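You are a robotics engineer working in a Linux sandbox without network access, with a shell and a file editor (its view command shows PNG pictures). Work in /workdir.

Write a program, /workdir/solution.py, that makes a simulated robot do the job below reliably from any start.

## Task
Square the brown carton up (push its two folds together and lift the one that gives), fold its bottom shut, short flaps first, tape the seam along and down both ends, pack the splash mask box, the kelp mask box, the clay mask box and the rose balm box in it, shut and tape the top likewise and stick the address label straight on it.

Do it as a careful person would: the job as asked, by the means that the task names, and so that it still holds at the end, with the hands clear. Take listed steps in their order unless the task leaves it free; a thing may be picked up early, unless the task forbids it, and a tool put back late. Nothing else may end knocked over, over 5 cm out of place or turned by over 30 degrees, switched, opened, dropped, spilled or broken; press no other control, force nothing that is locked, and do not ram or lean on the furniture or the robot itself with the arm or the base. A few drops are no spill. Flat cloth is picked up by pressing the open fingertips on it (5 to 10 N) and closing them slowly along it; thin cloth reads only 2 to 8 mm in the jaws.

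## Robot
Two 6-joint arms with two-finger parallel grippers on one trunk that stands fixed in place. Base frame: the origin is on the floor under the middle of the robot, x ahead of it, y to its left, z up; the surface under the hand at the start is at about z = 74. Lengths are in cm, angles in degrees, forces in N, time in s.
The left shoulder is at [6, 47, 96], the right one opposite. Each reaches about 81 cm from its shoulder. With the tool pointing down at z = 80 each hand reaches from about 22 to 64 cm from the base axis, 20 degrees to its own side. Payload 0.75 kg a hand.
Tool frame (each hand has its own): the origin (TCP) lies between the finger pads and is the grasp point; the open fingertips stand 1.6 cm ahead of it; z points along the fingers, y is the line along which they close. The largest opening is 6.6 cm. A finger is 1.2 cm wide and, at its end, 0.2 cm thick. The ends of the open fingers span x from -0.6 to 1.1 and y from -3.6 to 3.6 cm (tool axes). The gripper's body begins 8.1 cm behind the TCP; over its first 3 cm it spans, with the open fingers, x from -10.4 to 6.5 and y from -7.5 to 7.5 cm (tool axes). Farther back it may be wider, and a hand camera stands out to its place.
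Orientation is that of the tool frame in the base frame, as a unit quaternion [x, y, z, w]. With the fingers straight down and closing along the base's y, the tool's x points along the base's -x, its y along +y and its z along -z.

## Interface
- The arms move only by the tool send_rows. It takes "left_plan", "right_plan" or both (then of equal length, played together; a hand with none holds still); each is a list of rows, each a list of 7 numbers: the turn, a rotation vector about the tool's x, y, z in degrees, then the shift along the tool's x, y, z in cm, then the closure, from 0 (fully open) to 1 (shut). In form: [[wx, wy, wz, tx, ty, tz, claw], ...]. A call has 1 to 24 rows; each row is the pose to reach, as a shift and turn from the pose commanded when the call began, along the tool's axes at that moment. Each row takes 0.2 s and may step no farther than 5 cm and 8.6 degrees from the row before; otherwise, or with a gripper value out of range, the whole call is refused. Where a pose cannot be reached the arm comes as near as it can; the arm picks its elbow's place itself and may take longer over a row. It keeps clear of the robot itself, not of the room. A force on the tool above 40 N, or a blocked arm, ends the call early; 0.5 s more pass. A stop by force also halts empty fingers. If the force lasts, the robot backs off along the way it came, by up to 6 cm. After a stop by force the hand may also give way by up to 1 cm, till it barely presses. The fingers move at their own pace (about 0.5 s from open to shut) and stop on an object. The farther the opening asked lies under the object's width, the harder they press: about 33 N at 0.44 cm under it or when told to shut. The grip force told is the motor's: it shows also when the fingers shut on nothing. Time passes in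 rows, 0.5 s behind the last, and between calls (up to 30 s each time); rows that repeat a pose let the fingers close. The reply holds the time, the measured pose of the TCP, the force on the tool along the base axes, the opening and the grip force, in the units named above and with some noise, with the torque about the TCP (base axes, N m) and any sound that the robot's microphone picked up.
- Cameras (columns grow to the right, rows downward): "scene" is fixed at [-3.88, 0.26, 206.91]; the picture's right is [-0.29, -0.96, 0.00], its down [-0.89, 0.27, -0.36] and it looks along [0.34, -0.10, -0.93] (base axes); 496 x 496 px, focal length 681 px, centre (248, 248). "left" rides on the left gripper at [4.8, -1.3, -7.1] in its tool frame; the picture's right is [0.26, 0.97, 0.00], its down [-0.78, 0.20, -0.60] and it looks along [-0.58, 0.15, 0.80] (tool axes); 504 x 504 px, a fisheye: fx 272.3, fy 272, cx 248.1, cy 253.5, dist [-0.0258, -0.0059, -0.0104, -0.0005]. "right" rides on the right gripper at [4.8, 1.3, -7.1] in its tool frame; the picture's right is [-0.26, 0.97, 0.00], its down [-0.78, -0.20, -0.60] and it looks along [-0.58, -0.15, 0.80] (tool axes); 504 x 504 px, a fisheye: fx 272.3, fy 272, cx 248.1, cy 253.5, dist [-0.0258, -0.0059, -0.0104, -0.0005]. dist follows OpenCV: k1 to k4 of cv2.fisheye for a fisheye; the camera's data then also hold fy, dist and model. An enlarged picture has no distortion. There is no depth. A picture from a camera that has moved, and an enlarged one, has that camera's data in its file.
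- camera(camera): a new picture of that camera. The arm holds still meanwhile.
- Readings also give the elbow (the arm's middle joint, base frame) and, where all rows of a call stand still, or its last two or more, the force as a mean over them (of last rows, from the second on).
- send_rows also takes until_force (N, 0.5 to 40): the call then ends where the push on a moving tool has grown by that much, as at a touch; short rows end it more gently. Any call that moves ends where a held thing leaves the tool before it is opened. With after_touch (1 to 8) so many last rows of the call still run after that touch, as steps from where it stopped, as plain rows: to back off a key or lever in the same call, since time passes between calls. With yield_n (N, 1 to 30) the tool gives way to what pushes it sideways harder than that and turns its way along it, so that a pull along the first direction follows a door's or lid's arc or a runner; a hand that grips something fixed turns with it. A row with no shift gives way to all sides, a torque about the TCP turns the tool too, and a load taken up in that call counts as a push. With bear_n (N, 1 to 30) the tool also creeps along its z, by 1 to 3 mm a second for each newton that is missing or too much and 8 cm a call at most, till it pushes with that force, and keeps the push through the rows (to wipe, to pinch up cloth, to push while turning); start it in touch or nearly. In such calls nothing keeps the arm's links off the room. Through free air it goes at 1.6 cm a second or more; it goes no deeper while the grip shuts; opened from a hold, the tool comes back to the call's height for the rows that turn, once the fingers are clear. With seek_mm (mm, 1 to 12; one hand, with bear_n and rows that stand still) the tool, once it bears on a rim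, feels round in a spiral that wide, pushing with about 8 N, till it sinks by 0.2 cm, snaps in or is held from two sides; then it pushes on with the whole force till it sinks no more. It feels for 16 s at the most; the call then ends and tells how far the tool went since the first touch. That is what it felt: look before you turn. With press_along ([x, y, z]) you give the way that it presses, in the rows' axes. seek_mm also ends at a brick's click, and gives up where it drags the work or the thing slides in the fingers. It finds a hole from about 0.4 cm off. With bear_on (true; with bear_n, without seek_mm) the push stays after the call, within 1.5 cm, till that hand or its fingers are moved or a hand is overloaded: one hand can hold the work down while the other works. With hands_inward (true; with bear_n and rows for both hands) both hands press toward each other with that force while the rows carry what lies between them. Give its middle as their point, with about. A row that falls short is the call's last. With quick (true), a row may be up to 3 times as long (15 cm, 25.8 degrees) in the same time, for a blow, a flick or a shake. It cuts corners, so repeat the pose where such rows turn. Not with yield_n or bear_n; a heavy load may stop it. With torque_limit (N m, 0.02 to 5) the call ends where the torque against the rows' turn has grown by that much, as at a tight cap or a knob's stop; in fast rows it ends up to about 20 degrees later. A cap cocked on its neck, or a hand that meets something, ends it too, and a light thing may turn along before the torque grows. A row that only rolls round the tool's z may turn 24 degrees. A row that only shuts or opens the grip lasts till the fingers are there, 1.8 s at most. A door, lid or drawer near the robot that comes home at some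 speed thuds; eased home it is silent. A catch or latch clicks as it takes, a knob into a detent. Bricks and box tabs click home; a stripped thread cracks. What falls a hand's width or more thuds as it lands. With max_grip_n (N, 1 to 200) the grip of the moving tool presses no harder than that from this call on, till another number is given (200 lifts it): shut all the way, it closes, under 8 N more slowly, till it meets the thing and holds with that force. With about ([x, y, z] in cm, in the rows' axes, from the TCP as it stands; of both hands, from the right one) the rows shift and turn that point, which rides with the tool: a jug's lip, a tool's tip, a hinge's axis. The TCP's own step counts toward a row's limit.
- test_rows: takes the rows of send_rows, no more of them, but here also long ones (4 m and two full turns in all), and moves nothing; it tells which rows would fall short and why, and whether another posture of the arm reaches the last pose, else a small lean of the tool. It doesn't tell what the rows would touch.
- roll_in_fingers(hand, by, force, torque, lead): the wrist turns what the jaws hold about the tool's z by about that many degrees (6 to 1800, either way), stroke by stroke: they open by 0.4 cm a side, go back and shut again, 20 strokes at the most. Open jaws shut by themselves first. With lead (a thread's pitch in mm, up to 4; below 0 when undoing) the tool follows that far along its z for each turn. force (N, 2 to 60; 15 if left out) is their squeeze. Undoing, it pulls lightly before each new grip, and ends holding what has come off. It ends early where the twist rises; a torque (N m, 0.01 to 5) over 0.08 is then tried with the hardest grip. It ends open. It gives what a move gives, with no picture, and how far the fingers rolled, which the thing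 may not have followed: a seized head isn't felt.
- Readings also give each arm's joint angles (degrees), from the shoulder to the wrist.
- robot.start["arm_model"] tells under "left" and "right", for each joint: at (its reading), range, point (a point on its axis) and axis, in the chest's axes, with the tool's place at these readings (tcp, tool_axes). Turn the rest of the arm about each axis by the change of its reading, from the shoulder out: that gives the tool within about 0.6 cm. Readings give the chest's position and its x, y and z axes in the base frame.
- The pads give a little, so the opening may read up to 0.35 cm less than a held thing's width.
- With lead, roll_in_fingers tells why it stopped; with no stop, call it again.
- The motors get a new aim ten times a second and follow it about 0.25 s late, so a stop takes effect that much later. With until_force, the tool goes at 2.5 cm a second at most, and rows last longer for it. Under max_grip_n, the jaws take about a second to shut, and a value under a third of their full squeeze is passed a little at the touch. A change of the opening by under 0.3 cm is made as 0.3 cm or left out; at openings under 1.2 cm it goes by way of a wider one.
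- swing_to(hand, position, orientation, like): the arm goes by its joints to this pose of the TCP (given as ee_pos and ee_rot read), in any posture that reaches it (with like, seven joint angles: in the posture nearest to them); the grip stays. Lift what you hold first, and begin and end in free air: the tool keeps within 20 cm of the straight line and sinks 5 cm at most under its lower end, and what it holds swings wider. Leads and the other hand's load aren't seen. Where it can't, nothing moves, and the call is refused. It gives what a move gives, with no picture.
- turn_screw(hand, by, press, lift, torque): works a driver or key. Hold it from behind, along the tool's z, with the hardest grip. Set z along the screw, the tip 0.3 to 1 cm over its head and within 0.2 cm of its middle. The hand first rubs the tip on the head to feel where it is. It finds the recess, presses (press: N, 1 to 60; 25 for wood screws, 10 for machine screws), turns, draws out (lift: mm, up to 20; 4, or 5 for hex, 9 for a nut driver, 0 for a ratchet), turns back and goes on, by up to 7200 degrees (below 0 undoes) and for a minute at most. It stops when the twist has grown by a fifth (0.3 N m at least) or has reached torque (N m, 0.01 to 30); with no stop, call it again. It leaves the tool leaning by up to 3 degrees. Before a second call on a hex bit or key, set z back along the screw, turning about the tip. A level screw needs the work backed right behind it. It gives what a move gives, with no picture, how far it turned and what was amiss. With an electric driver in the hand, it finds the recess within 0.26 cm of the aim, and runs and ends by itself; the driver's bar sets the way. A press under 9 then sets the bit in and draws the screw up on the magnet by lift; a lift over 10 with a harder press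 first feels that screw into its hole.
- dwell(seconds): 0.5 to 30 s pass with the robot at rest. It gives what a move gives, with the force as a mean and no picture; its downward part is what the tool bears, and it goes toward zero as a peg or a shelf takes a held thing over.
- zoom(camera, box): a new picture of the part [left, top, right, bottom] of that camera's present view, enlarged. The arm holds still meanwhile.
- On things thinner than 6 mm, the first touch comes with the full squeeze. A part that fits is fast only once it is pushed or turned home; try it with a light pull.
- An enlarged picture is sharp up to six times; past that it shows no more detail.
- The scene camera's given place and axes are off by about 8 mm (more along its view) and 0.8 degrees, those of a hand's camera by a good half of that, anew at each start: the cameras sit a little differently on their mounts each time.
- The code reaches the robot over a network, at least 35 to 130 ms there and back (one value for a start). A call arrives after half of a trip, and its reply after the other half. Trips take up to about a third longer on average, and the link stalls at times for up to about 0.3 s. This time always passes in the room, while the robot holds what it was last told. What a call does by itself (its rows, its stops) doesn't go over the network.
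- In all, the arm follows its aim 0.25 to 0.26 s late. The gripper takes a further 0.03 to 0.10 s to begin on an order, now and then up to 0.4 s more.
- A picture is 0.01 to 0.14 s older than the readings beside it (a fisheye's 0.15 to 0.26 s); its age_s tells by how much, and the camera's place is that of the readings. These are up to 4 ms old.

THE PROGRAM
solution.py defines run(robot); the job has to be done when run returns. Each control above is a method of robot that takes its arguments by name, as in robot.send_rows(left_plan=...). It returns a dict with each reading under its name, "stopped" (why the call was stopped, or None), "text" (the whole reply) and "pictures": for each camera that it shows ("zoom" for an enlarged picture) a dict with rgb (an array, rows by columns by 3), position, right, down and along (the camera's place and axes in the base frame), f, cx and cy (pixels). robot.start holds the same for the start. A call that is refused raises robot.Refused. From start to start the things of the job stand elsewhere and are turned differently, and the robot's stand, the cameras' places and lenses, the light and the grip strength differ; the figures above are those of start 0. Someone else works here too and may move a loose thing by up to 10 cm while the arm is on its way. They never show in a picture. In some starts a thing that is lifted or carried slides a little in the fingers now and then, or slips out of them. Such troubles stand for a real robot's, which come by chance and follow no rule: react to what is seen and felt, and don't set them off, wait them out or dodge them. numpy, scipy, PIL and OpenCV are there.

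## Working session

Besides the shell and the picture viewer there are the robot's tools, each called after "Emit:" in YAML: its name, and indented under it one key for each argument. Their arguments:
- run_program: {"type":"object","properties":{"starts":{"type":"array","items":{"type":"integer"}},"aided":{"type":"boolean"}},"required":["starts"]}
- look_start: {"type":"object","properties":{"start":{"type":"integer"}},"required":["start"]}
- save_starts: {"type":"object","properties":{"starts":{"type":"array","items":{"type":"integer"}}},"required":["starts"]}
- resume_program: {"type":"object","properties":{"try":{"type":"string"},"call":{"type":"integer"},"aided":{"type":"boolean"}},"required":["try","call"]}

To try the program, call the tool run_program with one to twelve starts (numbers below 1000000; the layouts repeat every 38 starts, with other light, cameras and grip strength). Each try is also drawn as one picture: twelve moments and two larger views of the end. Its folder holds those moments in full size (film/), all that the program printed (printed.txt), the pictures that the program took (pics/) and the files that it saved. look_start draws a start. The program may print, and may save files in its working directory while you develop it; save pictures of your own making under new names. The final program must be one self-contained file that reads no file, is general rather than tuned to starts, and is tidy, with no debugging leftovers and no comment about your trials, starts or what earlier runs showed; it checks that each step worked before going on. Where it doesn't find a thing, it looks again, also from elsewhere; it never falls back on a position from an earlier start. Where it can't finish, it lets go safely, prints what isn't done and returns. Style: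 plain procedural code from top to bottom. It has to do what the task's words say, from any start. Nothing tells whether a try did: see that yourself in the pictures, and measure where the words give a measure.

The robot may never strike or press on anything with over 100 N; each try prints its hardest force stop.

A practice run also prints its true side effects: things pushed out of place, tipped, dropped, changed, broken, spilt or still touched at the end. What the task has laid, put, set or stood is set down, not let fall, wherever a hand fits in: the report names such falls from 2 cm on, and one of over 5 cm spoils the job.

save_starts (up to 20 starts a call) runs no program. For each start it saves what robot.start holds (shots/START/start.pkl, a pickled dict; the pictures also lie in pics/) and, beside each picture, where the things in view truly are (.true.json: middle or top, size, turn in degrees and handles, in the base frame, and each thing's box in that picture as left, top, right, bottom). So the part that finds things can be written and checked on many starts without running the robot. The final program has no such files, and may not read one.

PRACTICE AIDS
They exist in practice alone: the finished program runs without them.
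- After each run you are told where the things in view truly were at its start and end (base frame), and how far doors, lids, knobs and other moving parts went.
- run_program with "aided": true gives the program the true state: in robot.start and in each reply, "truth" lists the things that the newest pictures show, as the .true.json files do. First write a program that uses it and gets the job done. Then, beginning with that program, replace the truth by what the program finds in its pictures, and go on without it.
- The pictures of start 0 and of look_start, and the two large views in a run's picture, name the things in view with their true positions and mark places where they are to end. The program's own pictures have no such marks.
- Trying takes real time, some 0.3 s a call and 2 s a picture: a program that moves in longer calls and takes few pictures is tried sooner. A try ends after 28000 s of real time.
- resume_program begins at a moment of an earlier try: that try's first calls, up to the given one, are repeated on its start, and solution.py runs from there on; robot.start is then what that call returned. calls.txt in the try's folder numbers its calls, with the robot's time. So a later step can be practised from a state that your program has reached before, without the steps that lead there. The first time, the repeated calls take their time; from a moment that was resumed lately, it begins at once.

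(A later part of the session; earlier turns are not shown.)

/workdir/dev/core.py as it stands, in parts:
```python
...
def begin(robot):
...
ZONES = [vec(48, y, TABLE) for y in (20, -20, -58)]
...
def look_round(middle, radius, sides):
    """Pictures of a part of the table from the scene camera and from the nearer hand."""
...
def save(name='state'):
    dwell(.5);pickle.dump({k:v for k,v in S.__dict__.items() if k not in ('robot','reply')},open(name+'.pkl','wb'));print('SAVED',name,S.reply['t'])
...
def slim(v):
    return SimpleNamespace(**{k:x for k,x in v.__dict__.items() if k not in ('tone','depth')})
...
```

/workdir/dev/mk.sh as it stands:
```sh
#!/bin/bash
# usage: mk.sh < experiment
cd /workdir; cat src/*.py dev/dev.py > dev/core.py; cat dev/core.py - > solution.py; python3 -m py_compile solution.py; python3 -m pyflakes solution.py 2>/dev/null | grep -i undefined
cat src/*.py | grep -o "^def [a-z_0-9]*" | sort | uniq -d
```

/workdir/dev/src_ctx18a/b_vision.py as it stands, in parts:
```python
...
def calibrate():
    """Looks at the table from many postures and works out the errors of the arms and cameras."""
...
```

View /workdir/view/a.png

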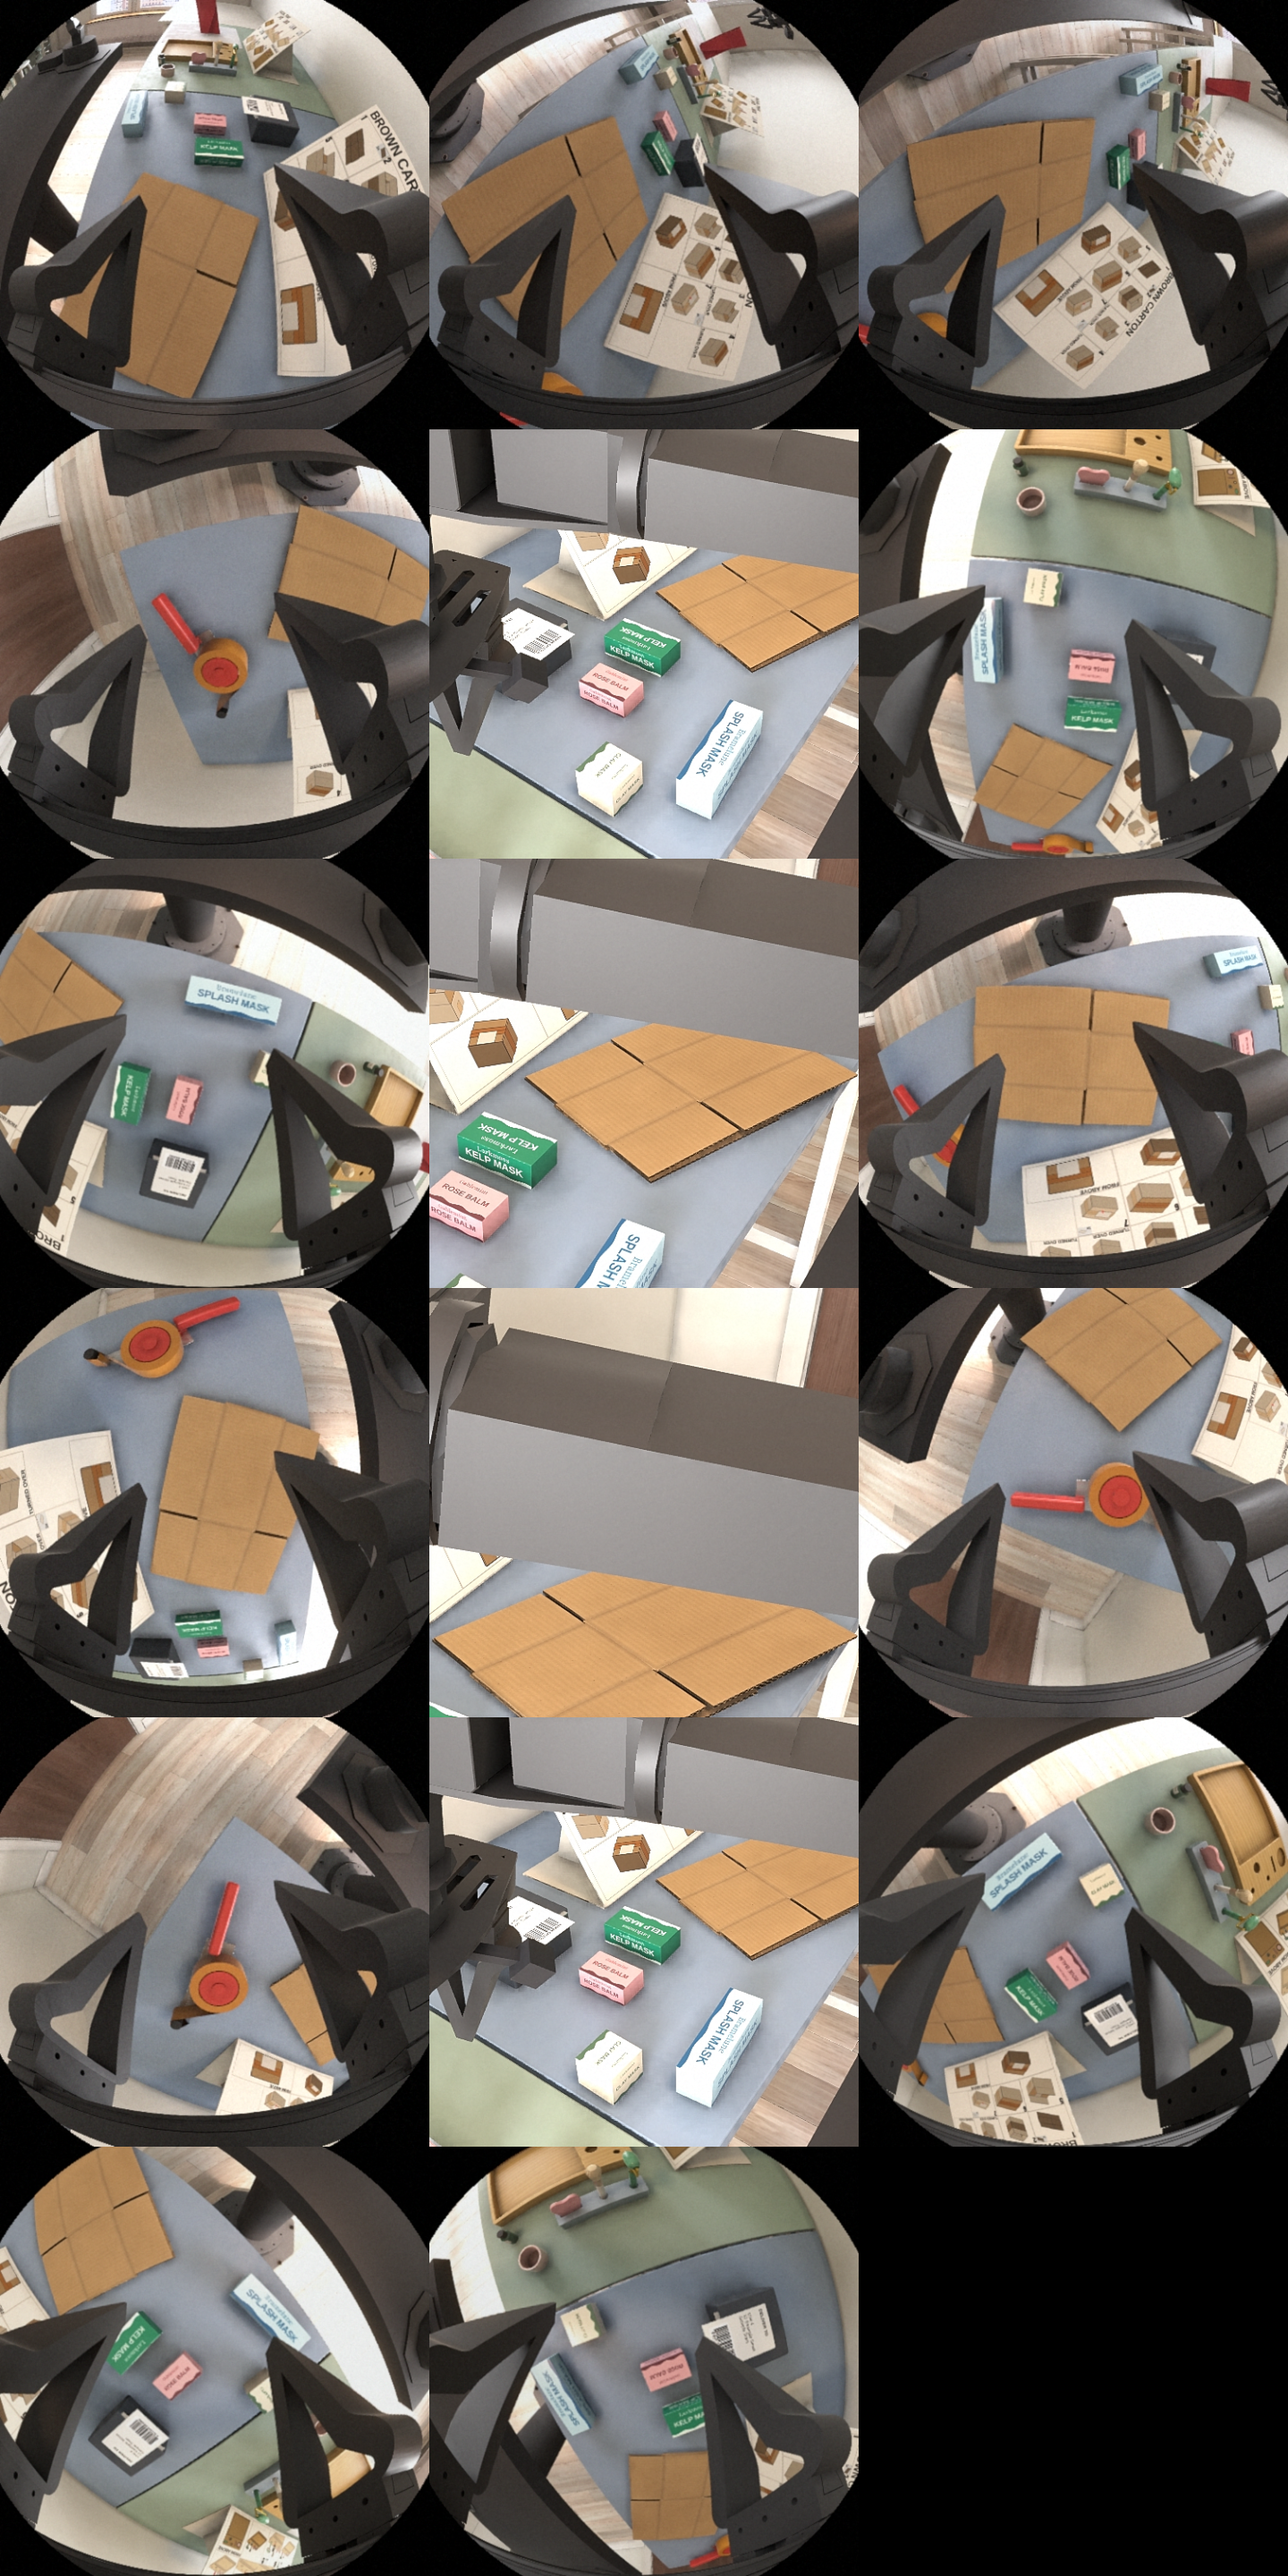

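```bash
cd /workdir; for n in carton feeder gun splash kelp clay rose; do echo $n; for r in runs/1[123]*/; do [ -f $r/s0.pkl ] && awk '/^== 1/{exit} {print}' $r/log.txt | grep "^find $n" | head -1; done | sed -E "s/.*(\]|None) ([0-9.]+) next \['?([0-9.]*)'?\].*/\2\/\3/" | sort | head -22 | tr '\n' ' '; echo; done
dev/mk.sh <<'E'
def run(robot):
    begin(robot)
    views=calibrate()
    zones=[look_round(middle,24,(-50,50)) for middle in ZONES]
    pickle.dump(([slim(v) for v in views],[(m,r,[slim(v) for v in vs]) for m,r,vs in zones]),open('views.pkl','wb'))
    save('state')
E
sed -n '/^def calibrate/,$p' src/b_vision.py; sed -n '/^def adjust/,/^def calibrate/p' src/b_vision.py
```

```text
carton
0.49/0.27 0.49/0.36 0.50/0.30 0.50/0.33 0.50/0.33 0.50/0.36 0.51/0.32 0.51/0.32 0.51/0.36 0.51/0.37 0.51/0.38 0.52/0.31 0.52/0.33 0.52/0.33 0.52/0.35 0.52/0.35 0.52/0.36 0.52/0.37 0.52/0.39 0.53/0.32 0.53/0.34 0.53/0.34 
feeder
0.50/0.33 0.51/0.31 0.51/0.33 0.51/0.36 0.52/0.34 0.52/0.37 0.53/0.34 0.53/0.35 0.53/0.40 0.56/0.39 0.57/0.40 0.57/0.40 0.58/0.42 0.58/0.44 0.58/0.45 0.59/0.36 0.59/0.46 0.60/0.40 0.60/0.41 0.60/0.42 0.60/0.42 0.60/0.42 
gun
0.54/0.23 0.55/0.32 0.57/0.33 0.58/ 0.59/ 0.61/ 0.61/ 0.61/0.27 0.62/0.26 0.63/0.25 0.63/0.35 0.64/ 0.64/0.19 0.64/0.23 0.64/0.28 0.64/0.28 0.64/0.29 0.64/0.29 0.64/0.35 0.65/0.21 0.65/0.21 0.65/0.23 
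splash
0.55/0.47 0.56/0.32 0.56/0.49 0.57/0.42 0.60/0.43 0.61/0.46 0.63/ 0.63/0.38 0.63/0.45 0.63/0.47 0.64/0.39 0.64/0.47 0.64/0.47 0.65/0.34 0.65/0.39 0.65/0.39 0.65/0.42 0.65/0.44 0.65/0.44 0.65/0.48 0.66/0.41 0.66/0.45 
kelp
0.53/ 0.54/ 0.61/0.34 0.61/0.38 0.61/0.50 0.63/0.34 0.63/0.35 0.64/0.39 0.64/0.41 0.64/0.44 0.65/0.34 0.66/0.36 0.66/0.39 0.66/0.42 0.66/0.44 0.66/0.44 0.66/0.44 0.67/0.34 0.67/0.36 0.67/0.38 0.67/0.41 0.68/0.27 
clay
0.56/ 0.56/0.40 0.58/ 0.58/0.26 0.58/0.39 0.61/0.31 0.62/ 0.62/0.14 0.62/0.33 0.62/0.34 0.63/ 0.63/ 0.63/0.29 0.64/0.34 0.64/0.35 0.64/0.38 0.64/0.42 0.65/ 0.65/ 0.65/ 0.65/0.34 0.65/0.37 
rose
0.56/0.35 0.59/ 0.59/0.33 0.60/ 0.61/0.23 0.61/0.44 0.62/0.37 0.62/0.45 0.63/ 0.63/ 0.63/0.16 0.63/0.19 0.63/0.28 0.63/0.31 0.63/0.34 0.63/0.37 0.63/0.38 0.63/0.42 0.64/ 0.64/0.37 0.64/0.41 0.65/ 
def calibrate():
    """Looks at the table from many postures and works out the errors of the arms and cameras."""
    swing({hand: [AWAY] for hand in HANDS})
    S.scene = picture('scene')
    views = [S.scene, overview(vec(55, 0, TABLE), 28)]
    for nudge in (0, 5):
        for hand in HANDS:
            for q in SURVEY:
                swing({hand: [vec(*q) + nudge * vec(0, -1, 0, 1, 0, 1)]})
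                dwell(0.5)
                views.append(picture(hand))
            swing({hand: [AWAY]})
        good = solve_errors(views) >= 25
        for hand in HANDS:
            forget(hand)
        seen = [view.camera for view, ok in zip(views, good) if ok]
        if 'scene' in seen and min(seen.count(hand) for hand in HANDS) >= 7:
            return views
    raise Failed('the cameras show too little to measure the arms by')

def adjust(views, owner, mark, own_rays, x, tolerances):
    """Bundle adjustment of the landmarks, the joints' zero errors and the cameras' mounts."""
    spread = np.r_[[0.8, 0.6, 0.5, 2, 2, 2] * 2, ([0.4] * 3 + [0.25] * 3) * 2, [0.7] * 6]

    def cameras(errors):
        zero, mount = split_errors(errors)
        poses = [place_camera(view, zero.get(view.camera), mount[view.camera]) for view in views]
        return np.array([pose[0] for pose in poses]), np.array([pose[1] for pose in poses])

    origins, axes = cameras(x)
    effect = np.column_stack([
        np.hstack([o - origins, rotvec(a @ axes.swapaxes(1, 2))]).ravel() / 0.01
        for o, a in map(cameras, x + 0.01 * np.eye(len(x)))])
    n, m, points = mark.max() + 1, len(views), None
    for tolerance in np.radians(tolerances):
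        origins, axes = cameras(x)
        start, ray = origins[owner], np.einsum('nij,nj->ni', axes[owner], own_rays)
        if points is None:
            across = np.eye(3) - ray[:, :, None] * ray[:, None]
            points = np.linalg.solve(totals(mark, across, (n,)) + 1e-7 * np.eye(3),
                                     totals(mark, across @ start[..., None], (n,)))[..., 0]
        distance = np.linalg.norm(points[mark] - start, axis=1)[:, None]
        toward = (points[mark] - start) / distance
        miss = (toward - ray)[..., None]
        weight = 1 / (tolerance ** 2 + (miss ** 2).sum(1, keepdims=True))
        by_point = (np.eye(3) - toward[:, :, None] * toward[:, None]) / distance[..., None]
        by_view = np.concatenate([-by_point, np.radians(np.cross(np.eye(3), ray[:, None]))], 2)
        point_t, view_t = by_point.swapaxes(1, 2) * weight, by_view.swapaxes(1, 2) * weight
        own = totals(mark, point_t @ by_point, (n,))
        own = np.linalg.inv(own + 1e-4 * np.eye(3) * (1 + np.trace(own, axis1=1, axis2=2))[:, None, None])
        pull = totals(mark, point_t @ miss, (n,))
        shared = totals((owner, mark), view_t @ by_point, (m, n))
        passed, shared = (a.swapaxes(1, 2).reshape(6 * m, -1) for a in (shared @ own, shared))
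        normal = block_diag(*totals(owner, view_t @ by_view, (m,))) - passed @ shared.T
        slope = totals(owner, view_t @ miss, (m,)).ravel() - passed @ pull.ravel()
        change = -np.linalg.solve(effect.T @ normal @ effect + np.diag(spread ** -2),
                                  effect.T @ slope + x / spread ** 2)
        x = x + change
        points = points - (own @ (pull + (shared.T @ effect @ change).reshape(n, 3, 1)))[..., 0]
    return x, points, np.linalg.norm(miss[..., 0], axis=1) < np.radians(0.25)


def solve_errors(views):
    found = [features(view) for view in views]
    x = np.zeros(30)
    for links, tolerances in (((6, 0.75), np.geomspace(3, 0.12, 12)), ((0.3, 0.88), np.geomspace(0.3, 0.1, 8))):
        owner, mark, own_rays = link_features(views, found, *links)
        x, points, fits = adjust(views, owner, mark, own_rays, x, tolerances)
        S.zero, S.mount = split_errors(x)
        for view in views:
            prepare(view)
    S.landmarks = points[np.bincount(mark, fits) >= 4]
    return np.bincount(owner, fits, len(views))


def calibrate():
```

Emit:
run_program:
  starts: [153,191,229,192,193,194,195,196,197,198,199,200]
  aided: true

```text
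start 153: the program ran to its end; ended at 164 s after 111 calls; force stops 0; side effects: none; picture: runs/141_start153/film.png
truly, at the start (base frame, cm): brown carton middle [47.4, -12.4, 74.2], turned -111.0 degrees; splash mask box middle [33.6, 20.8, 76.3], turned 95.0 degrees; brown carton inside top [42.7, -10.6, 81.8], turned -111.0 degrees; kelp mask box middle [55.0, 8.2, 75.8], turned 1.0 degrees; clay mask box middle [42.9, 31.2, 76.3], turned 88.0 degrees; rose balm box middle [53.0, 18.3, 75.6], turned -179.0 degrees; address label middle [66.1, 20.7, 81.5], turned -90.0 degrees; brown carton left bottom flap middle [40.2, -5.9, 74.8], turned to 0.0 degrees (shut 90.0, open 0.0); brown carton front bottom flap middle [38.6, -9.0, 74.2], turned to 0.0 degrees (shut 90.0, open 0.0); brown carton back bottom flap middle [33.2, -23.0, 75.1], turned to 0.0 degrees (shut 90.0, open 0.0); brown carton left wall middle [48.6, -9.1, 74.8], turned to 2.0 degrees (shut 90.0, open 0.0); brown carton right bottom flap middle [32.3, -26.4, 74.4], turned to -0.0 degrees (shut 90.0, open 0.0); brown carton back wall middle [42.0, -26.4, 75.1], turned to 178.0 degrees (shut 90.0, open 0.0); brown carton left top flap middle [57.0, -12.4, 74.8], turned to 0.0 degrees (shut 90.0, open 0.0); brown carton front top flap middle [56.1, -15.8, 74.2], turned to 0.0 degrees (shut 90.0, open 0.0); brown carton back top flap middle [50.7, -29.7, 75.1], turned to 0.0 degrees (shut 90.0, open 0.0)
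truly, at the end (base frame, cm): brown carton middle [47.4, -12.4, 74.2], turned -111.0 degrees; splash mask box middle [33.6, 20.8, 76.3], turned 95.0 degrees; brown carton inside top [42.7, -10.6, 81.8], turned -111.0 degrees; kelp mask box middle [55.0, 8.2, 75.8], turned 1.0 degrees; clay mask box middle [42.9, 31.2, 76.3], turned 88.0 degrees; rose balm box middle [53.0, 18.3, 75.6], turned -179.0 degrees; address label middle [66.1, 20.7, 81.5], turned -90.0 degrees; kelp oil vial middle [34.7, 54.2, 76.8], turned -90.0 degrees; white clay brush middle [54.5, 51.7, 81.0], turned -90.0 degrees; small pink bowl middle [38.2, 46.7, 75.8], turned -90.0 degrees; red tape gun middle [51.7, -53.3, 76.9], turned 20.0 degrees; jade face roller middle [60.1, 51.8, 80.8], turned -90.0 degrees; drying stand middle [53.7, 51.7, 75.5], turned -90.0 degrees; bamboo tray middle [47.7, 70.2, 75.5], turned -90.0 degrees; brown carton right wall middle [40.7, -29.7, 74.4], turned to 2.0 degrees (shut 90.0, open 0.0); brown carton right top flap middle [49.1, -32.9, 74.4], turned to -0.0 degrees (shut 90.0, open 0.0)
truly, parts that move: brown carton left bottom flap turns from 90 (shut) to 0 (open) degrees: 0 at the start, 0 to 0 on the way, 0 at the end; brown carton front bottom flap turns from 90 (shut) to 0 (open) degrees: 0 at the start, 0 to 0 on the way, 0 at the end; brown carton back bottom flap turns from 90 (shut) to 0 (open) degrees: 0 at the start, 0 to 0 on the way, 0 at the end; brown carton left wall turns from 90 (shut) to 0 (open) degrees: 2 at the start, 2 to 2 on the way, 2 at the end; brown carton right bottom flap turns from 90 (shut) to 0 (open) degrees: -0 at the start, -0 to -0 on the way, -0 at the end; brown carton back wall turns from 90 (shut) to 0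 (open) degrees: 178 at the start, 178 to 178 on the way, 178 at the end; brown carton left top flap turns from 90 (shut) to 0 (open) degrees: 0 at the start, 0 to 0 on the way, 0 at the end; brown carton front top flap turns from 90 (shut) to 0 (open) degrees: 0 at the start, 0 to 0 on the way, 0 at the end
SAVED state 164.0

start 191: the program ran to its end; ended at 164 s after 111 calls; force stops 0; side effects: none; picture: runs/141_start191/film.png
truly, at the start (base frame, cm): splash mask box middle [33.6, 20.8, 76.3], turned 95.0 degrees; brown carton inside top [42.7, -10.6, 81.8], turned -111.0 degrees; kelp mask box middle [55.0, 8.2, 75.8], turned 1.0 degrees; clay mask box middle [42.9, 31.2, 76.3], turned 88.0 degrees; rose balm box middle [53.0, 18.3, 75.6], turned -179.0 degrees; address label middle [66.1, 20.7, 81.5], turned -90.0 degrees; brown carton front bottom flap middle [38.6, -9.0, 74.2], turned to 0.0 degrees (shut 90.0, open 0.0); brown carton left bottom flap middle [40.2, -5.9, 74.8], turned to 0.0 degrees (shut 90.0, open 0.0); brown carton back bottom flap middle [33.2, -23.0, 75.1], turned to 0.0 degrees (shut 90.0, open 0.0); brown carton left wall middle [48.6, -9.1, 74.8], turned to 2.0 degrees (shut 90.0, open 0.0); brown carton back wall middle [42.0, -26.4, 75.1], turned to 178.0 degrees (shut 90.0, open 0.0); brown carton left top flap middle [57.0, -12.4, 74.8], turned to 0.0 degrees (shut 90.0, open 0.0); brown carton front top flap middle [56.1, -15.8, 74.2], turned to 0.0 degrees (shut 90.0, open 0.0); brown carton back top flap middle [50.7, -29.7, 75.1], turned to 0.0 degrees (shut 90.0, open 0.0); kelp oil vial middle [34.7, 54.2, 76.8], turned -90.0 degrees; bamboo tray middle [47.7, 70.2, 75.5], turned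 -90.0 degrees
truly, at the end (base frame, cm): splash mask box middle [33.6, 20.8, 76.3], turned 95.0 degrees; brown carton inside top [42.7, -10.6, 81.8], turned -111.0 degrees; kelp mask box middle [55.0, 8.2, 75.8], turned 1.0 degrees; clay mask box middle [42.9, 31.2, 76.3], turned 88.0 degrees; rose balm box middle [53.0, 18.3, 75.6], turned -179.0 degrees; address label middle [66.1, 20.7, 81.5], turned -90.0 degrees; kelp oil vial middle [34.7, 54.2, 76.8], turned -90.0 degrees; pink massage stone middle [48.2, 51.8, 78.5], turned -90.0 degrees; white clay brush middle [54.5, 51.7, 81.0], turned -90.0 degrees; small pink bowl middle [38.2, 46.7, 75.8], turned -90.0 degrees; red tape gun middle [51.7, -53.3, 76.9], turned 20.0 degrees; drying stand middle [53.7, 51.7, 75.5], turned -90.0 degrees; bamboo tray middle [47.7, 70.2, 75.5], turned -90.0 degrees; brown carton right wall middle [40.7, -29.7, 74.4], turned to 2.0 degrees (shut 90.0, open 0.0); brown carton right top flap middle [49.1, -32.9, 74.4], turned to -0.0 degrees (shut 90.0, open 0.0)
truly, parts that move: brown carton front bottom flap turns from 90 (shut) to 0 (open) degrees: 0 at the start, 0 to 0 on the way, 0 at the end; brown carton left bottom flap turns from 90 (shut) to 0 (open) degrees: 0 at the start, 0 to 0 on the way, 0 at the end; brown carton back bottom flap turns from 90 (shut) to 0 (open) degrees: 0 at the start, 0 to 0 on the way, 0 at the end; brown carton left wall turns from 90 (shut) to 0 (open) degrees: 2 at the start, 2 to 2 on the way, 2 at the end; brown carton back wall turns from 90 (shut) to 0 (open) degrees: 178 at the start, 178 to 178 on the way, 178 at the end; brown carton left top flap turns from 90 (shut) to 0 (open) degrees: 0 at the start, 0 to 0 on the way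, 0 at the end; brown carton front top flap turns from 90 (shut) to 0 (open) degrees: 0 at the start, 0 to 0 on the way, 0 at the end; brown carton back top flap turns from 90 (shut) to 0 (open) degrees: 0 at the start, 0 to 0 on the way, 0 at the end
SAVED state 163.9

start 229: the program ran to its end; ended at 170 s after 111 calls; force stops 0; side effects: none; picture: runs/141_start229/film.png
truly, at the start (base frame, cm): splash mask box middle [33.6, 20.8, 76.3], turned 95.0 degrees; brown carton inside top [42.7, -10.6, 81.8], turned -111.0 degrees; kelp mask box middle [55.0, 8.2, 75.8], turned 1.0 degrees; clay mask box middle [42.9, 31.2, 76.3], turned 88.0 degrees; rose balm box middle [53.0, 18.3, 75.6], turned -179.0 degrees; address label middle [66.1, 20.7, 81.5], turned -90.0 degrees; brown carton front bottom flap middle [38.6, -9.0, 74.2], turned to 0.0 degrees (shut 90.0, open 0.0); brown carton left bottom flap middle [40.2, -5.9, 74.8], turned to 0.0 degrees (shut 90.0, open 0.0); brown carton back bottom flap middle [33.2, -23.0, 75.1], turned to 0.0 degrees (shut 90.0, open 0.0); brown carton left wall middle [48.6, -9.1, 74.8], turned to 2.0 degrees (shut 90.0, open 0.0); brown carton back wall middle [42.0, -26.4, 75.1], turned to 178.0 degrees (shut 90.0, open 0.0); brown carton left top flap middle [57.0, -12.4, 74.8], turned to 0.0 degrees (shut 90.0, open 0.0); brown carton front top flap middle [56.1, -15.8, 74.2], turned to 0.0 degrees (shut 90.0, open 0.0); brown carton back top flap middle [50.7, -29.7, 75.1], turned to 0.0 degrees (shut 90.0, open 0.0); carton leaflet middle [75.1, -16.5, 87.3], turned -90.0 degrees; small pink bowl middle [38.2, 46.7, 75.8], turned -90.0 degrees
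truly, at the end (base frame, cm): splash mask box middle [33.6, 20.8, 76.3], turned 95.0 degrees; brown carton inside top [42.7, -10.6, 81.8], turned -111.0 degrees; kelp mask box middle [55.0, 8.2, 75.8], turned 1.0 degrees; clay mask box middle [42.9, 31.2, 76.3], turned 88.0 degrees; rose balm box middle [53.0, 18.3, 75.6], turned -179.0 degrees; address label middle [66.1, 20.7, 81.5], turned -90.0 degrees; kelp oil vial middle [34.7, 54.2, 76.8], turned -90.0 degrees; pink massage stone middle [48.2, 51.8, 78.5], turned -90.0 degrees; white clay brush middle [54.5, 51.7, 81.0], turned -90.0 degrees; small pink bowl middle [38.2, 46.7, 75.8], turned -90.0 degrees; red tape gun middle [51.7, -53.3, 76.9], turned 20.0 degrees; jade face roller middle [60.1, 51.8, 80.8], turned -90.0 degrees; drying stand middle [53.7, 51.7, 75.5], turned -90.0 degrees; bamboo tray middle [47.7, 70.2, 75.5], turned -90.0 degrees; brown carton right wall middle [40.7, -29.7, 74.4], turned to 2.0 degrees (shut 90.0, open 0.0); brown carton right top flap middle [49.1, -32.9, 74.4], turned to -0.0 degrees (shut 90.0, open 0.0)
truly, parts that move: brown carton front bottom flap turns from 90 (shut) to 0 (open) degrees: 0 at the start, 0 to 0 on the way, 0 at the end; brown carton left bottom flap turns from 90 (shut) to 0 (open) degrees: 0 at the start, 0 to 0 on the way, 0 at the end; brown carton back bottom flap turns from 90 (shut) to 0 (open) degrees: 0 at the start, 0 to 0 on the way, 0 at the end; brown carton left wall turns from 90 (shut) to 0 (open) degrees: 2 at the start, 2 to 2 on the way, 2 at the end; brown carton back wall turns from 90 (shut) to 0 (open) degrees: 178 at the start, 178 to 178 on the way, 178 at the end; brown carton left top flap turns from 90 (shut) to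 0 (open) degrees: 0 at the start, 0 to 0 on the way, 0 at the end; brown carton front top flap turns from 90 (shut) to 0 (open) degrees: 0 at the start, 0 to 0 on the way, 0 at the end; brown carton back top flap turns from 90 (shut) to 0 (open) degrees: 0 at the start, 0 to 0 on the way, 0 at the end
SAVED state 170.2

start 192: the program ran to its end; ended at 165 s after 111 calls; force stops 0; side effects: none; picture: runs/141_start192/film.png
truly, at the start (base frame, cm): brown carton middle [41.2, -8.3, 74.2], turned -90.0 degrees; splash mask box middle [35.7, 9.8, 76.3], turned 0.0 degrees; brown carton inside top [36.2, -8.3, 81.8], turned -90.0 degrees; kelp mask box middle [54.0, 9.1, 75.8], turned -61.0 degrees; clay mask box middle [43.7, 31.9, 76.3], turned -104.0 degrees; rose balm box middle [31.2, 24.7, 75.6], turned 108.0 degrees; address label middle [52.7, 22.8, 81.5], turned -90.0 degrees; brown carton left bottom flap middle [32.2, -4.7, 74.8], turned to 0.0 degrees (shut 90.0, open 0.0); label feeder middle [55.3, 22.7, 77.7], turned -90.0 degrees; brown carton front bottom flap middle [31.8, -8.3, 74.2], turned to 0.0 degrees (shut 90.0, open 0.0); brown carton left wall middle [41.2, -4.7, 74.8], turned to 2.0 degrees (shut 90.0, open 0.0); brown carton back bottom flap middle [31.8, -23.2, 75.1], turned to 0.0 degrees (shut 90.0, open 0.0); small pink bowl middle [33.2, 46.7, 75.8], turned -90.0 degrees; brown carton back wall middle [41.2, -23.2, 75.1], turned to 178.0 degrees (shut 90.0, open 0.0); pink massage stone middle [43.2, 51.8, 78.5], turned -90.0 degrees; white clay brush middle [49.5, 51.7, 81.0], turned -90.0 degrees
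truly, at the end (base frame, cm): brown carton middle [41.2, -8.3, 74.2], turned -90.0 degrees; splash mask box middle [35.7, 9.8, 76.3], turned 0.0 degrees; brown carton inside top [36.2, -8.3, 81.8], turned -90.0 degrees; kelp mask box middle [54.0, 9.1, 75.8], turned -61.0 degrees; clay mask box middle [43.7, 31.9, 76.3], turned -104.0 degrees; rose balm box middle [31.2, 24.7, 75.6], turned 108.0 degrees; address label middle [52.7, 22.8, 81.5], turned -90.0 degrees; white clay brush middle [49.5, 51.7, 81.0], turned -90.0 degrees; pink massage stone middle [43.2, 51.8, 78.5], turned -90.0 degrees; kelp oil vial middle [29.7, 54.2, 76.8], turned -90.0 degrees; jade face roller middle [55.1, 51.8, 80.8], turned -90.0 degrees; small pink bowl middle [33.2, 46.7, 75.8], turned -90.0 degrees; red tape gun middle [43.6, -49.4, 76.9], turned 10.0 degrees; drying stand middle [48.7, 51.7, 75.5], turned -90.0 degrees; bamboo tray middle [42.7, 70.2, 75.5], turned -90.0 degrees
truly, parts that move: brown carton left bottom flap turns from 90 (shut) to 0 (open) degrees: 0 at the start, 0 to 0 on the way, 0 at the end; brown carton front bottom flap turns from 90 (shut) to 0 (open) degrees: 0 at the start, 0 to 0 on the way, 0 at the end; brown carton left wall turns from 90 (shut) to 0 (open) degrees: 2 at the start, 2 to 2 on the way, 2 at the end; brown carton back bottom flap turns from 90 (shut) to 0 (open) degrees: 0 at the start, 0 to 0 on the way, 0 at the end; brown carton back wall turns from 90 (shut) to 0 (open) degrees: 178 at the start, 178 to 178 on the way, 178 at the end; brown carton left top flap turns from 90 (shut) to 0 (open) degrees: 0 at the start, 0 to 0 on the way, 0 at the end; brown carton front top flap turns from 90 (shut) to 0 (open) degrees: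 0 at the start, 0 to 0 on the way, 0 at the end; brown carton back top flap turns from 90 (shut) to 0 (open) degrees: 0 at the start, 0 to 0 on the way, 0 at the end
SAVED state 165.1

start 193: the program ran to its end; ended at 173 s after 111 calls; force stops 0; side effects: none; picture: runs/141_start193/film.png
truly, at the start (base frame, cm): brown carton middle [41.1, -11.6, 74.2], turned -101.0 degrees; splash mask box middle [33.8, 8.7, 76.3], turned 11.0 degrees; brown carton inside top [36.3, -10.7, 81.8], turned -101.0 degrees; kelp mask box middle [62.7, 6.4, 75.8], turned 107.0 degrees; clay mask box middle [34.8, 29.1, 76.3], turned -79.0 degrees; rose balm box middle [32.0, 18.6, 75.6], turned 73.0 degrees; address label middle [48.6, 27.0, 81.5], turned -90.0 degrees; brown carton left bottom flap middle [33.0, -6.4, 74.8], turned to 0.0 degrees (shut 90.0, open 0.0); brown carton front bottom flap middle [31.9, -9.8, 74.2], turned to 0.0 degrees (shut 90.0, open 0.0); brown carton left wall middle [41.8, -8.2, 74.8], turned to 2.0 degrees (shut 90.0, open 0.0); brown carton back bottom flap middle [29.1, -24.5, 75.1], turned to 0.0 degrees (shut 90.0, open 0.0); label feeder middle [51.2, 27.0, 77.7], turned -90.0 degrees; brown carton back wall middle [38.3, -26.3, 75.1], turned to 178.0 degrees (shut 90.0, open 0.0); brown carton left top flap middle [50.6, -9.9, 74.8], turned to 0.0 degrees (shut 90.0, open 0.0); brown carton front top flap middle [50.3, -13.4, 74.2], turned to 0.0 degrees (shut 90.0, open 0.0); brown carton back top flap middle [47.5, -28.1, 75.1], turned to 0.0 degrees (shut 90.0, open 0.0)
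truly, at the end (base frame, cm): splash mask box middle [33.8, 8.7, 76.3], turned 11.0 degrees; brown carton inside top [36.3, -10.7, 81.8], turned -101.0 degrees; kelp mask box middle [62.7, 6.4, 75.8], turned 107.0 degrees; clay mask box middle [34.8, 29.1, 76.3], turned -79.0 degrees; rose balm box middle [32.0, 18.6, 75.6], turned 73.0 degrees; address label middle [48.6, 27.0, 81.5], turned -90.0 degrees; white clay brush middle [49.5, 51.7, 81.0], turned -90.0 degrees; pink massage stone middle [43.2, 51.8, 78.5], turned -90.0 degrees; kelp oil vial middle [29.7, 54.2, 76.8], turned -90.0 degrees; jade face roller middle [55.1, 51.8, 80.8], turned -90.0 degrees; small pink bowl middle [33.2, 46.7, 75.8], turned -90.0 degrees; red tape gun middle [44.5, -50.7, 76.9], turned 5.0 degrees; drying stand middle [48.7, 51.7, 75.5], turned -90.0 degrees; bamboo tray middle [42.7, 70.2, 75.5], turned -90.0 degrees; brown carton right wall middle [37.6, -29.8, 74.4], turned to 2.0 degrees (shut 90.0, open 0.0); brown carton right top flap middle [46.4, -31.5, 74.4], turned to -0.0 degrees (shut 90.0, open 0.0)
truly, parts that move: brown carton left bottom flap turns from 90 (shut) to 0 (open) degrees: 0 at the start, 0 to 0 on the way, 0 at the end; brown carton front bottom flap turns from 90 (shut) to 0 (open) degrees: 0 at the start, 0 to 0 on the way, 0 at the end; brown carton left wall turns from 90 (shut) to 0 (open) degrees: 2 at the start, 2 to 2 on the way, 2 at the end; brown carton back bottom flap turns from 90 (shut) to 0 (open) degrees: 0 at the start, 0 to 0 on the way, 0 at the end; brown carton back wall turns from 90 (shut) to 0 (open) degrees: 178 at the start, 178 to 178 on the way, 178 at the end; brown carton left top flap turns from 90 (shut) to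 0 (open) degrees: 0 at the start, 0 to 0 on the way, 0 at the end; brown carton front top flap turns from 90 (shut) to 0 (open) degrees: 0 at the start, 0 to 0 on the way, 0 at the end; brown carton back top flap turns from 90 (shut) to 0 (open) degrees: 0 at the start, 0 to 0 on the way, 0 at the end
SAVED state 172.6

start 194: the program ran to its end; ended at 168 s after 111 calls; force stops 0; side effects: none; picture: runs/141_start194/film.png
truly, at the start (base frame, cm): brown carton middle [46.2, -23.3, 74.2], turned -90.0 degrees; splash mask box middle [35.3, -5.7, 76.3], turned -160.0 degrees; brown carton inside top [41.2, -23.3, 81.8], turned -90.0 degrees; kelp mask box middle [62.7, -6.1, 75.8], turned -36.0 degrees; clay mask box middle [49.1, 17.6, 76.3], turned 155.0 degrees; rose balm box middle [38.1, 5.3, 75.6], turned -17.0 degrees; address label middle [57.7, 7.8, 81.5], turned -90.0 degrees; brown carton back bottom flap middle [36.8, -38.2, 75.1], turned to 0.0 degrees (shut 90.0, open 0.0); brown carton front bottom flap middle [36.8, -23.3, 74.2], turned to 0.0 degrees (shut 90.0, open 0.0); brown carton left bottom flap middle [37.2, -19.7, 74.8], turned to 0.0 degrees (shut 90.0, open 0.0); brown carton back wall middle [46.2, -38.2, 75.1], turned to 178.0 degrees (shut 90.0, open 0.0); brown carton left wall middle [46.2, -19.7, 74.8], turned to 2.0 degrees (shut 90.0, open 0.0); bamboo tray middle [47.7, 55.2, 75.5], turned -90.0 degrees; brown carton back top flap middle [55.6, -38.2, 75.1], turned to 0.0 degrees (shut 90.0, open 0.0); brown carton front top flap middle [55.6, -23.3, 74.2], turned to 0.0 degrees (shut 90.0, open 0.0); brown carton left top flap middle [55.2, -19.7, 74.8], turned to 0.0 degrees (shut 90.0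, open 0.0)
truly, at the end (base frame, cm): brown carton middle [46.2, -23.3, 74.2], turned -90.0 degrees; splash mask box middle [35.3, -5.7, 76.3], turned -160.0 degrees; brown carton inside top [41.2, -23.3, 81.8], turned -90.0 degrees; kelp mask box middle [62.7, -6.1, 75.8], turned -36.0 degrees; clay mask box middle [49.1, 17.6, 76.3], turned 155.0 degrees; rose balm box middle [38.1, 5.3, 75.6], turned -17.0 degrees; address label middle [57.7, 7.8, 81.5], turned -90.0 degrees; kelp oil vial middle [34.7, 39.2, 76.8], turned -90.0 degrees; red tape gun middle [48.6, -64.4, 76.9], turned 10.0 degrees; brown carton back bottom flap middle [36.8, -38.2, 75.1], turned to 0.0 degrees (shut 90.0, open 0.0); bamboo tray middle [47.7, 55.2, 75.5], turned -90.0 degrees; pink massage stone middle [48.2, 36.8, 78.5], turned -90.0 degrees; white clay brush middle [54.5, 36.7, 81.0], turned -90.0 degrees; brown carton back wall middle [46.2, -38.2, 75.1], turned to 178.0 degrees (shut 90.0, open 0.0); small pink bowl middle [38.2, 31.7, 75.8], turned -90.0 degrees; jade face roller middle [60.1, 36.8, 80.8], turned -90.0 degrees
truly, parts that move: brown carton back bottom flap turns from 90 (shut) to 0 (open) degrees: 0 at the start, 0 to 0 on the way, 0 at the end; brown carton front bottom flap turns from 90 (shut) to 0 (open) degrees: 0 at the start, 0 to 0 on the way, 0 at the end; brown carton left bottom flap turns from 90 (shut) to 0 (open) degrees: 0 at the start, 0 to 0 on the way, 0 at the end; brown carton back wall turns from 90 (shut) to 0 (open) degrees: 178 at the start, 178 to 178 on the way, 178 at the end; brown carton left wall turns from 90 (shut) to 0 (open) degrees: 2 at the start, 2 to 2 on the way, 2 at the end; brown carton back top flap turns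 from 90 (shut) to 0 (open) degrees: 0 at the start, 0 to 0 on the way, 0 at the end; brown carton front top flap turns from 90 (shut) to 0 (open) degrees: 0 at the start, 0 to 0 on the way, 0 at the end; brown carton left top flap turns from 90 (shut) to 0 (open) degrees: 0 at the start, 0 to 0 on the way, 0 at the end
SAVED state 168.4

start 195: the program ran to its end; ended at 172 s after 111 calls; force stops 0; side effects: none; picture: runs/141_start195/film.png
truly, at the start (base frame, cm): brown carton middle [46.5, -20.0, 74.2], turned -88.0 degrees; splash mask box middle [38.5, 3.5, 76.3], turned -17.0 degrees; brown carton inside top [41.6, -20.1, 81.8], turned -88.0 degrees; kelp mask box middle [54.0, 4.0, 75.8], turned -171.0 degrees; clay mask box middle [42.2, 18.9, 76.3], turned 178.0 degrees; rose balm box middle [28.9, 16.4, 75.6], turned 43.0 degrees; address label middle [54.4, 15.8, 81.5], turned -88.0 degrees; brown carton left bottom flap middle [37.4, -16.7, 74.8], turned to 0.0 degrees (shut 90.0, open 0.0); brown carton front bottom flap middle [37.1, -20.3, 74.2], turned to 0.0 degrees (shut 90.0, open 0.0); brown carton left wall middle [46.4, -16.4, 74.8], turned to 2.0 degrees (shut 90.0, open 0.0); brown carton back bottom flap middle [37.6, -35.2, 75.1], turned to 0.0 degrees (shut 90.0, open 0.0); brown carton back wall middle [47.0, -34.9, 75.1], turned to 178.0 degrees (shut 90.0, open 0.0); brown carton left top flap middle [55.4, -16.1, 74.8], turned to 0.0 degrees (shut 90.0, open 0.0); brown carton front top flap middle [55.9, -19.6, 74.2], turned to 0.0 degrees (shut 90.0, open 0.0); brown carton back top flap middle [56.4, -34.6, 75.1], turned to 0.0 degrees (shut 90.0, open 0.0); label feeder middle [57.0, 15.9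, 77.7], turned -88.0 degrees
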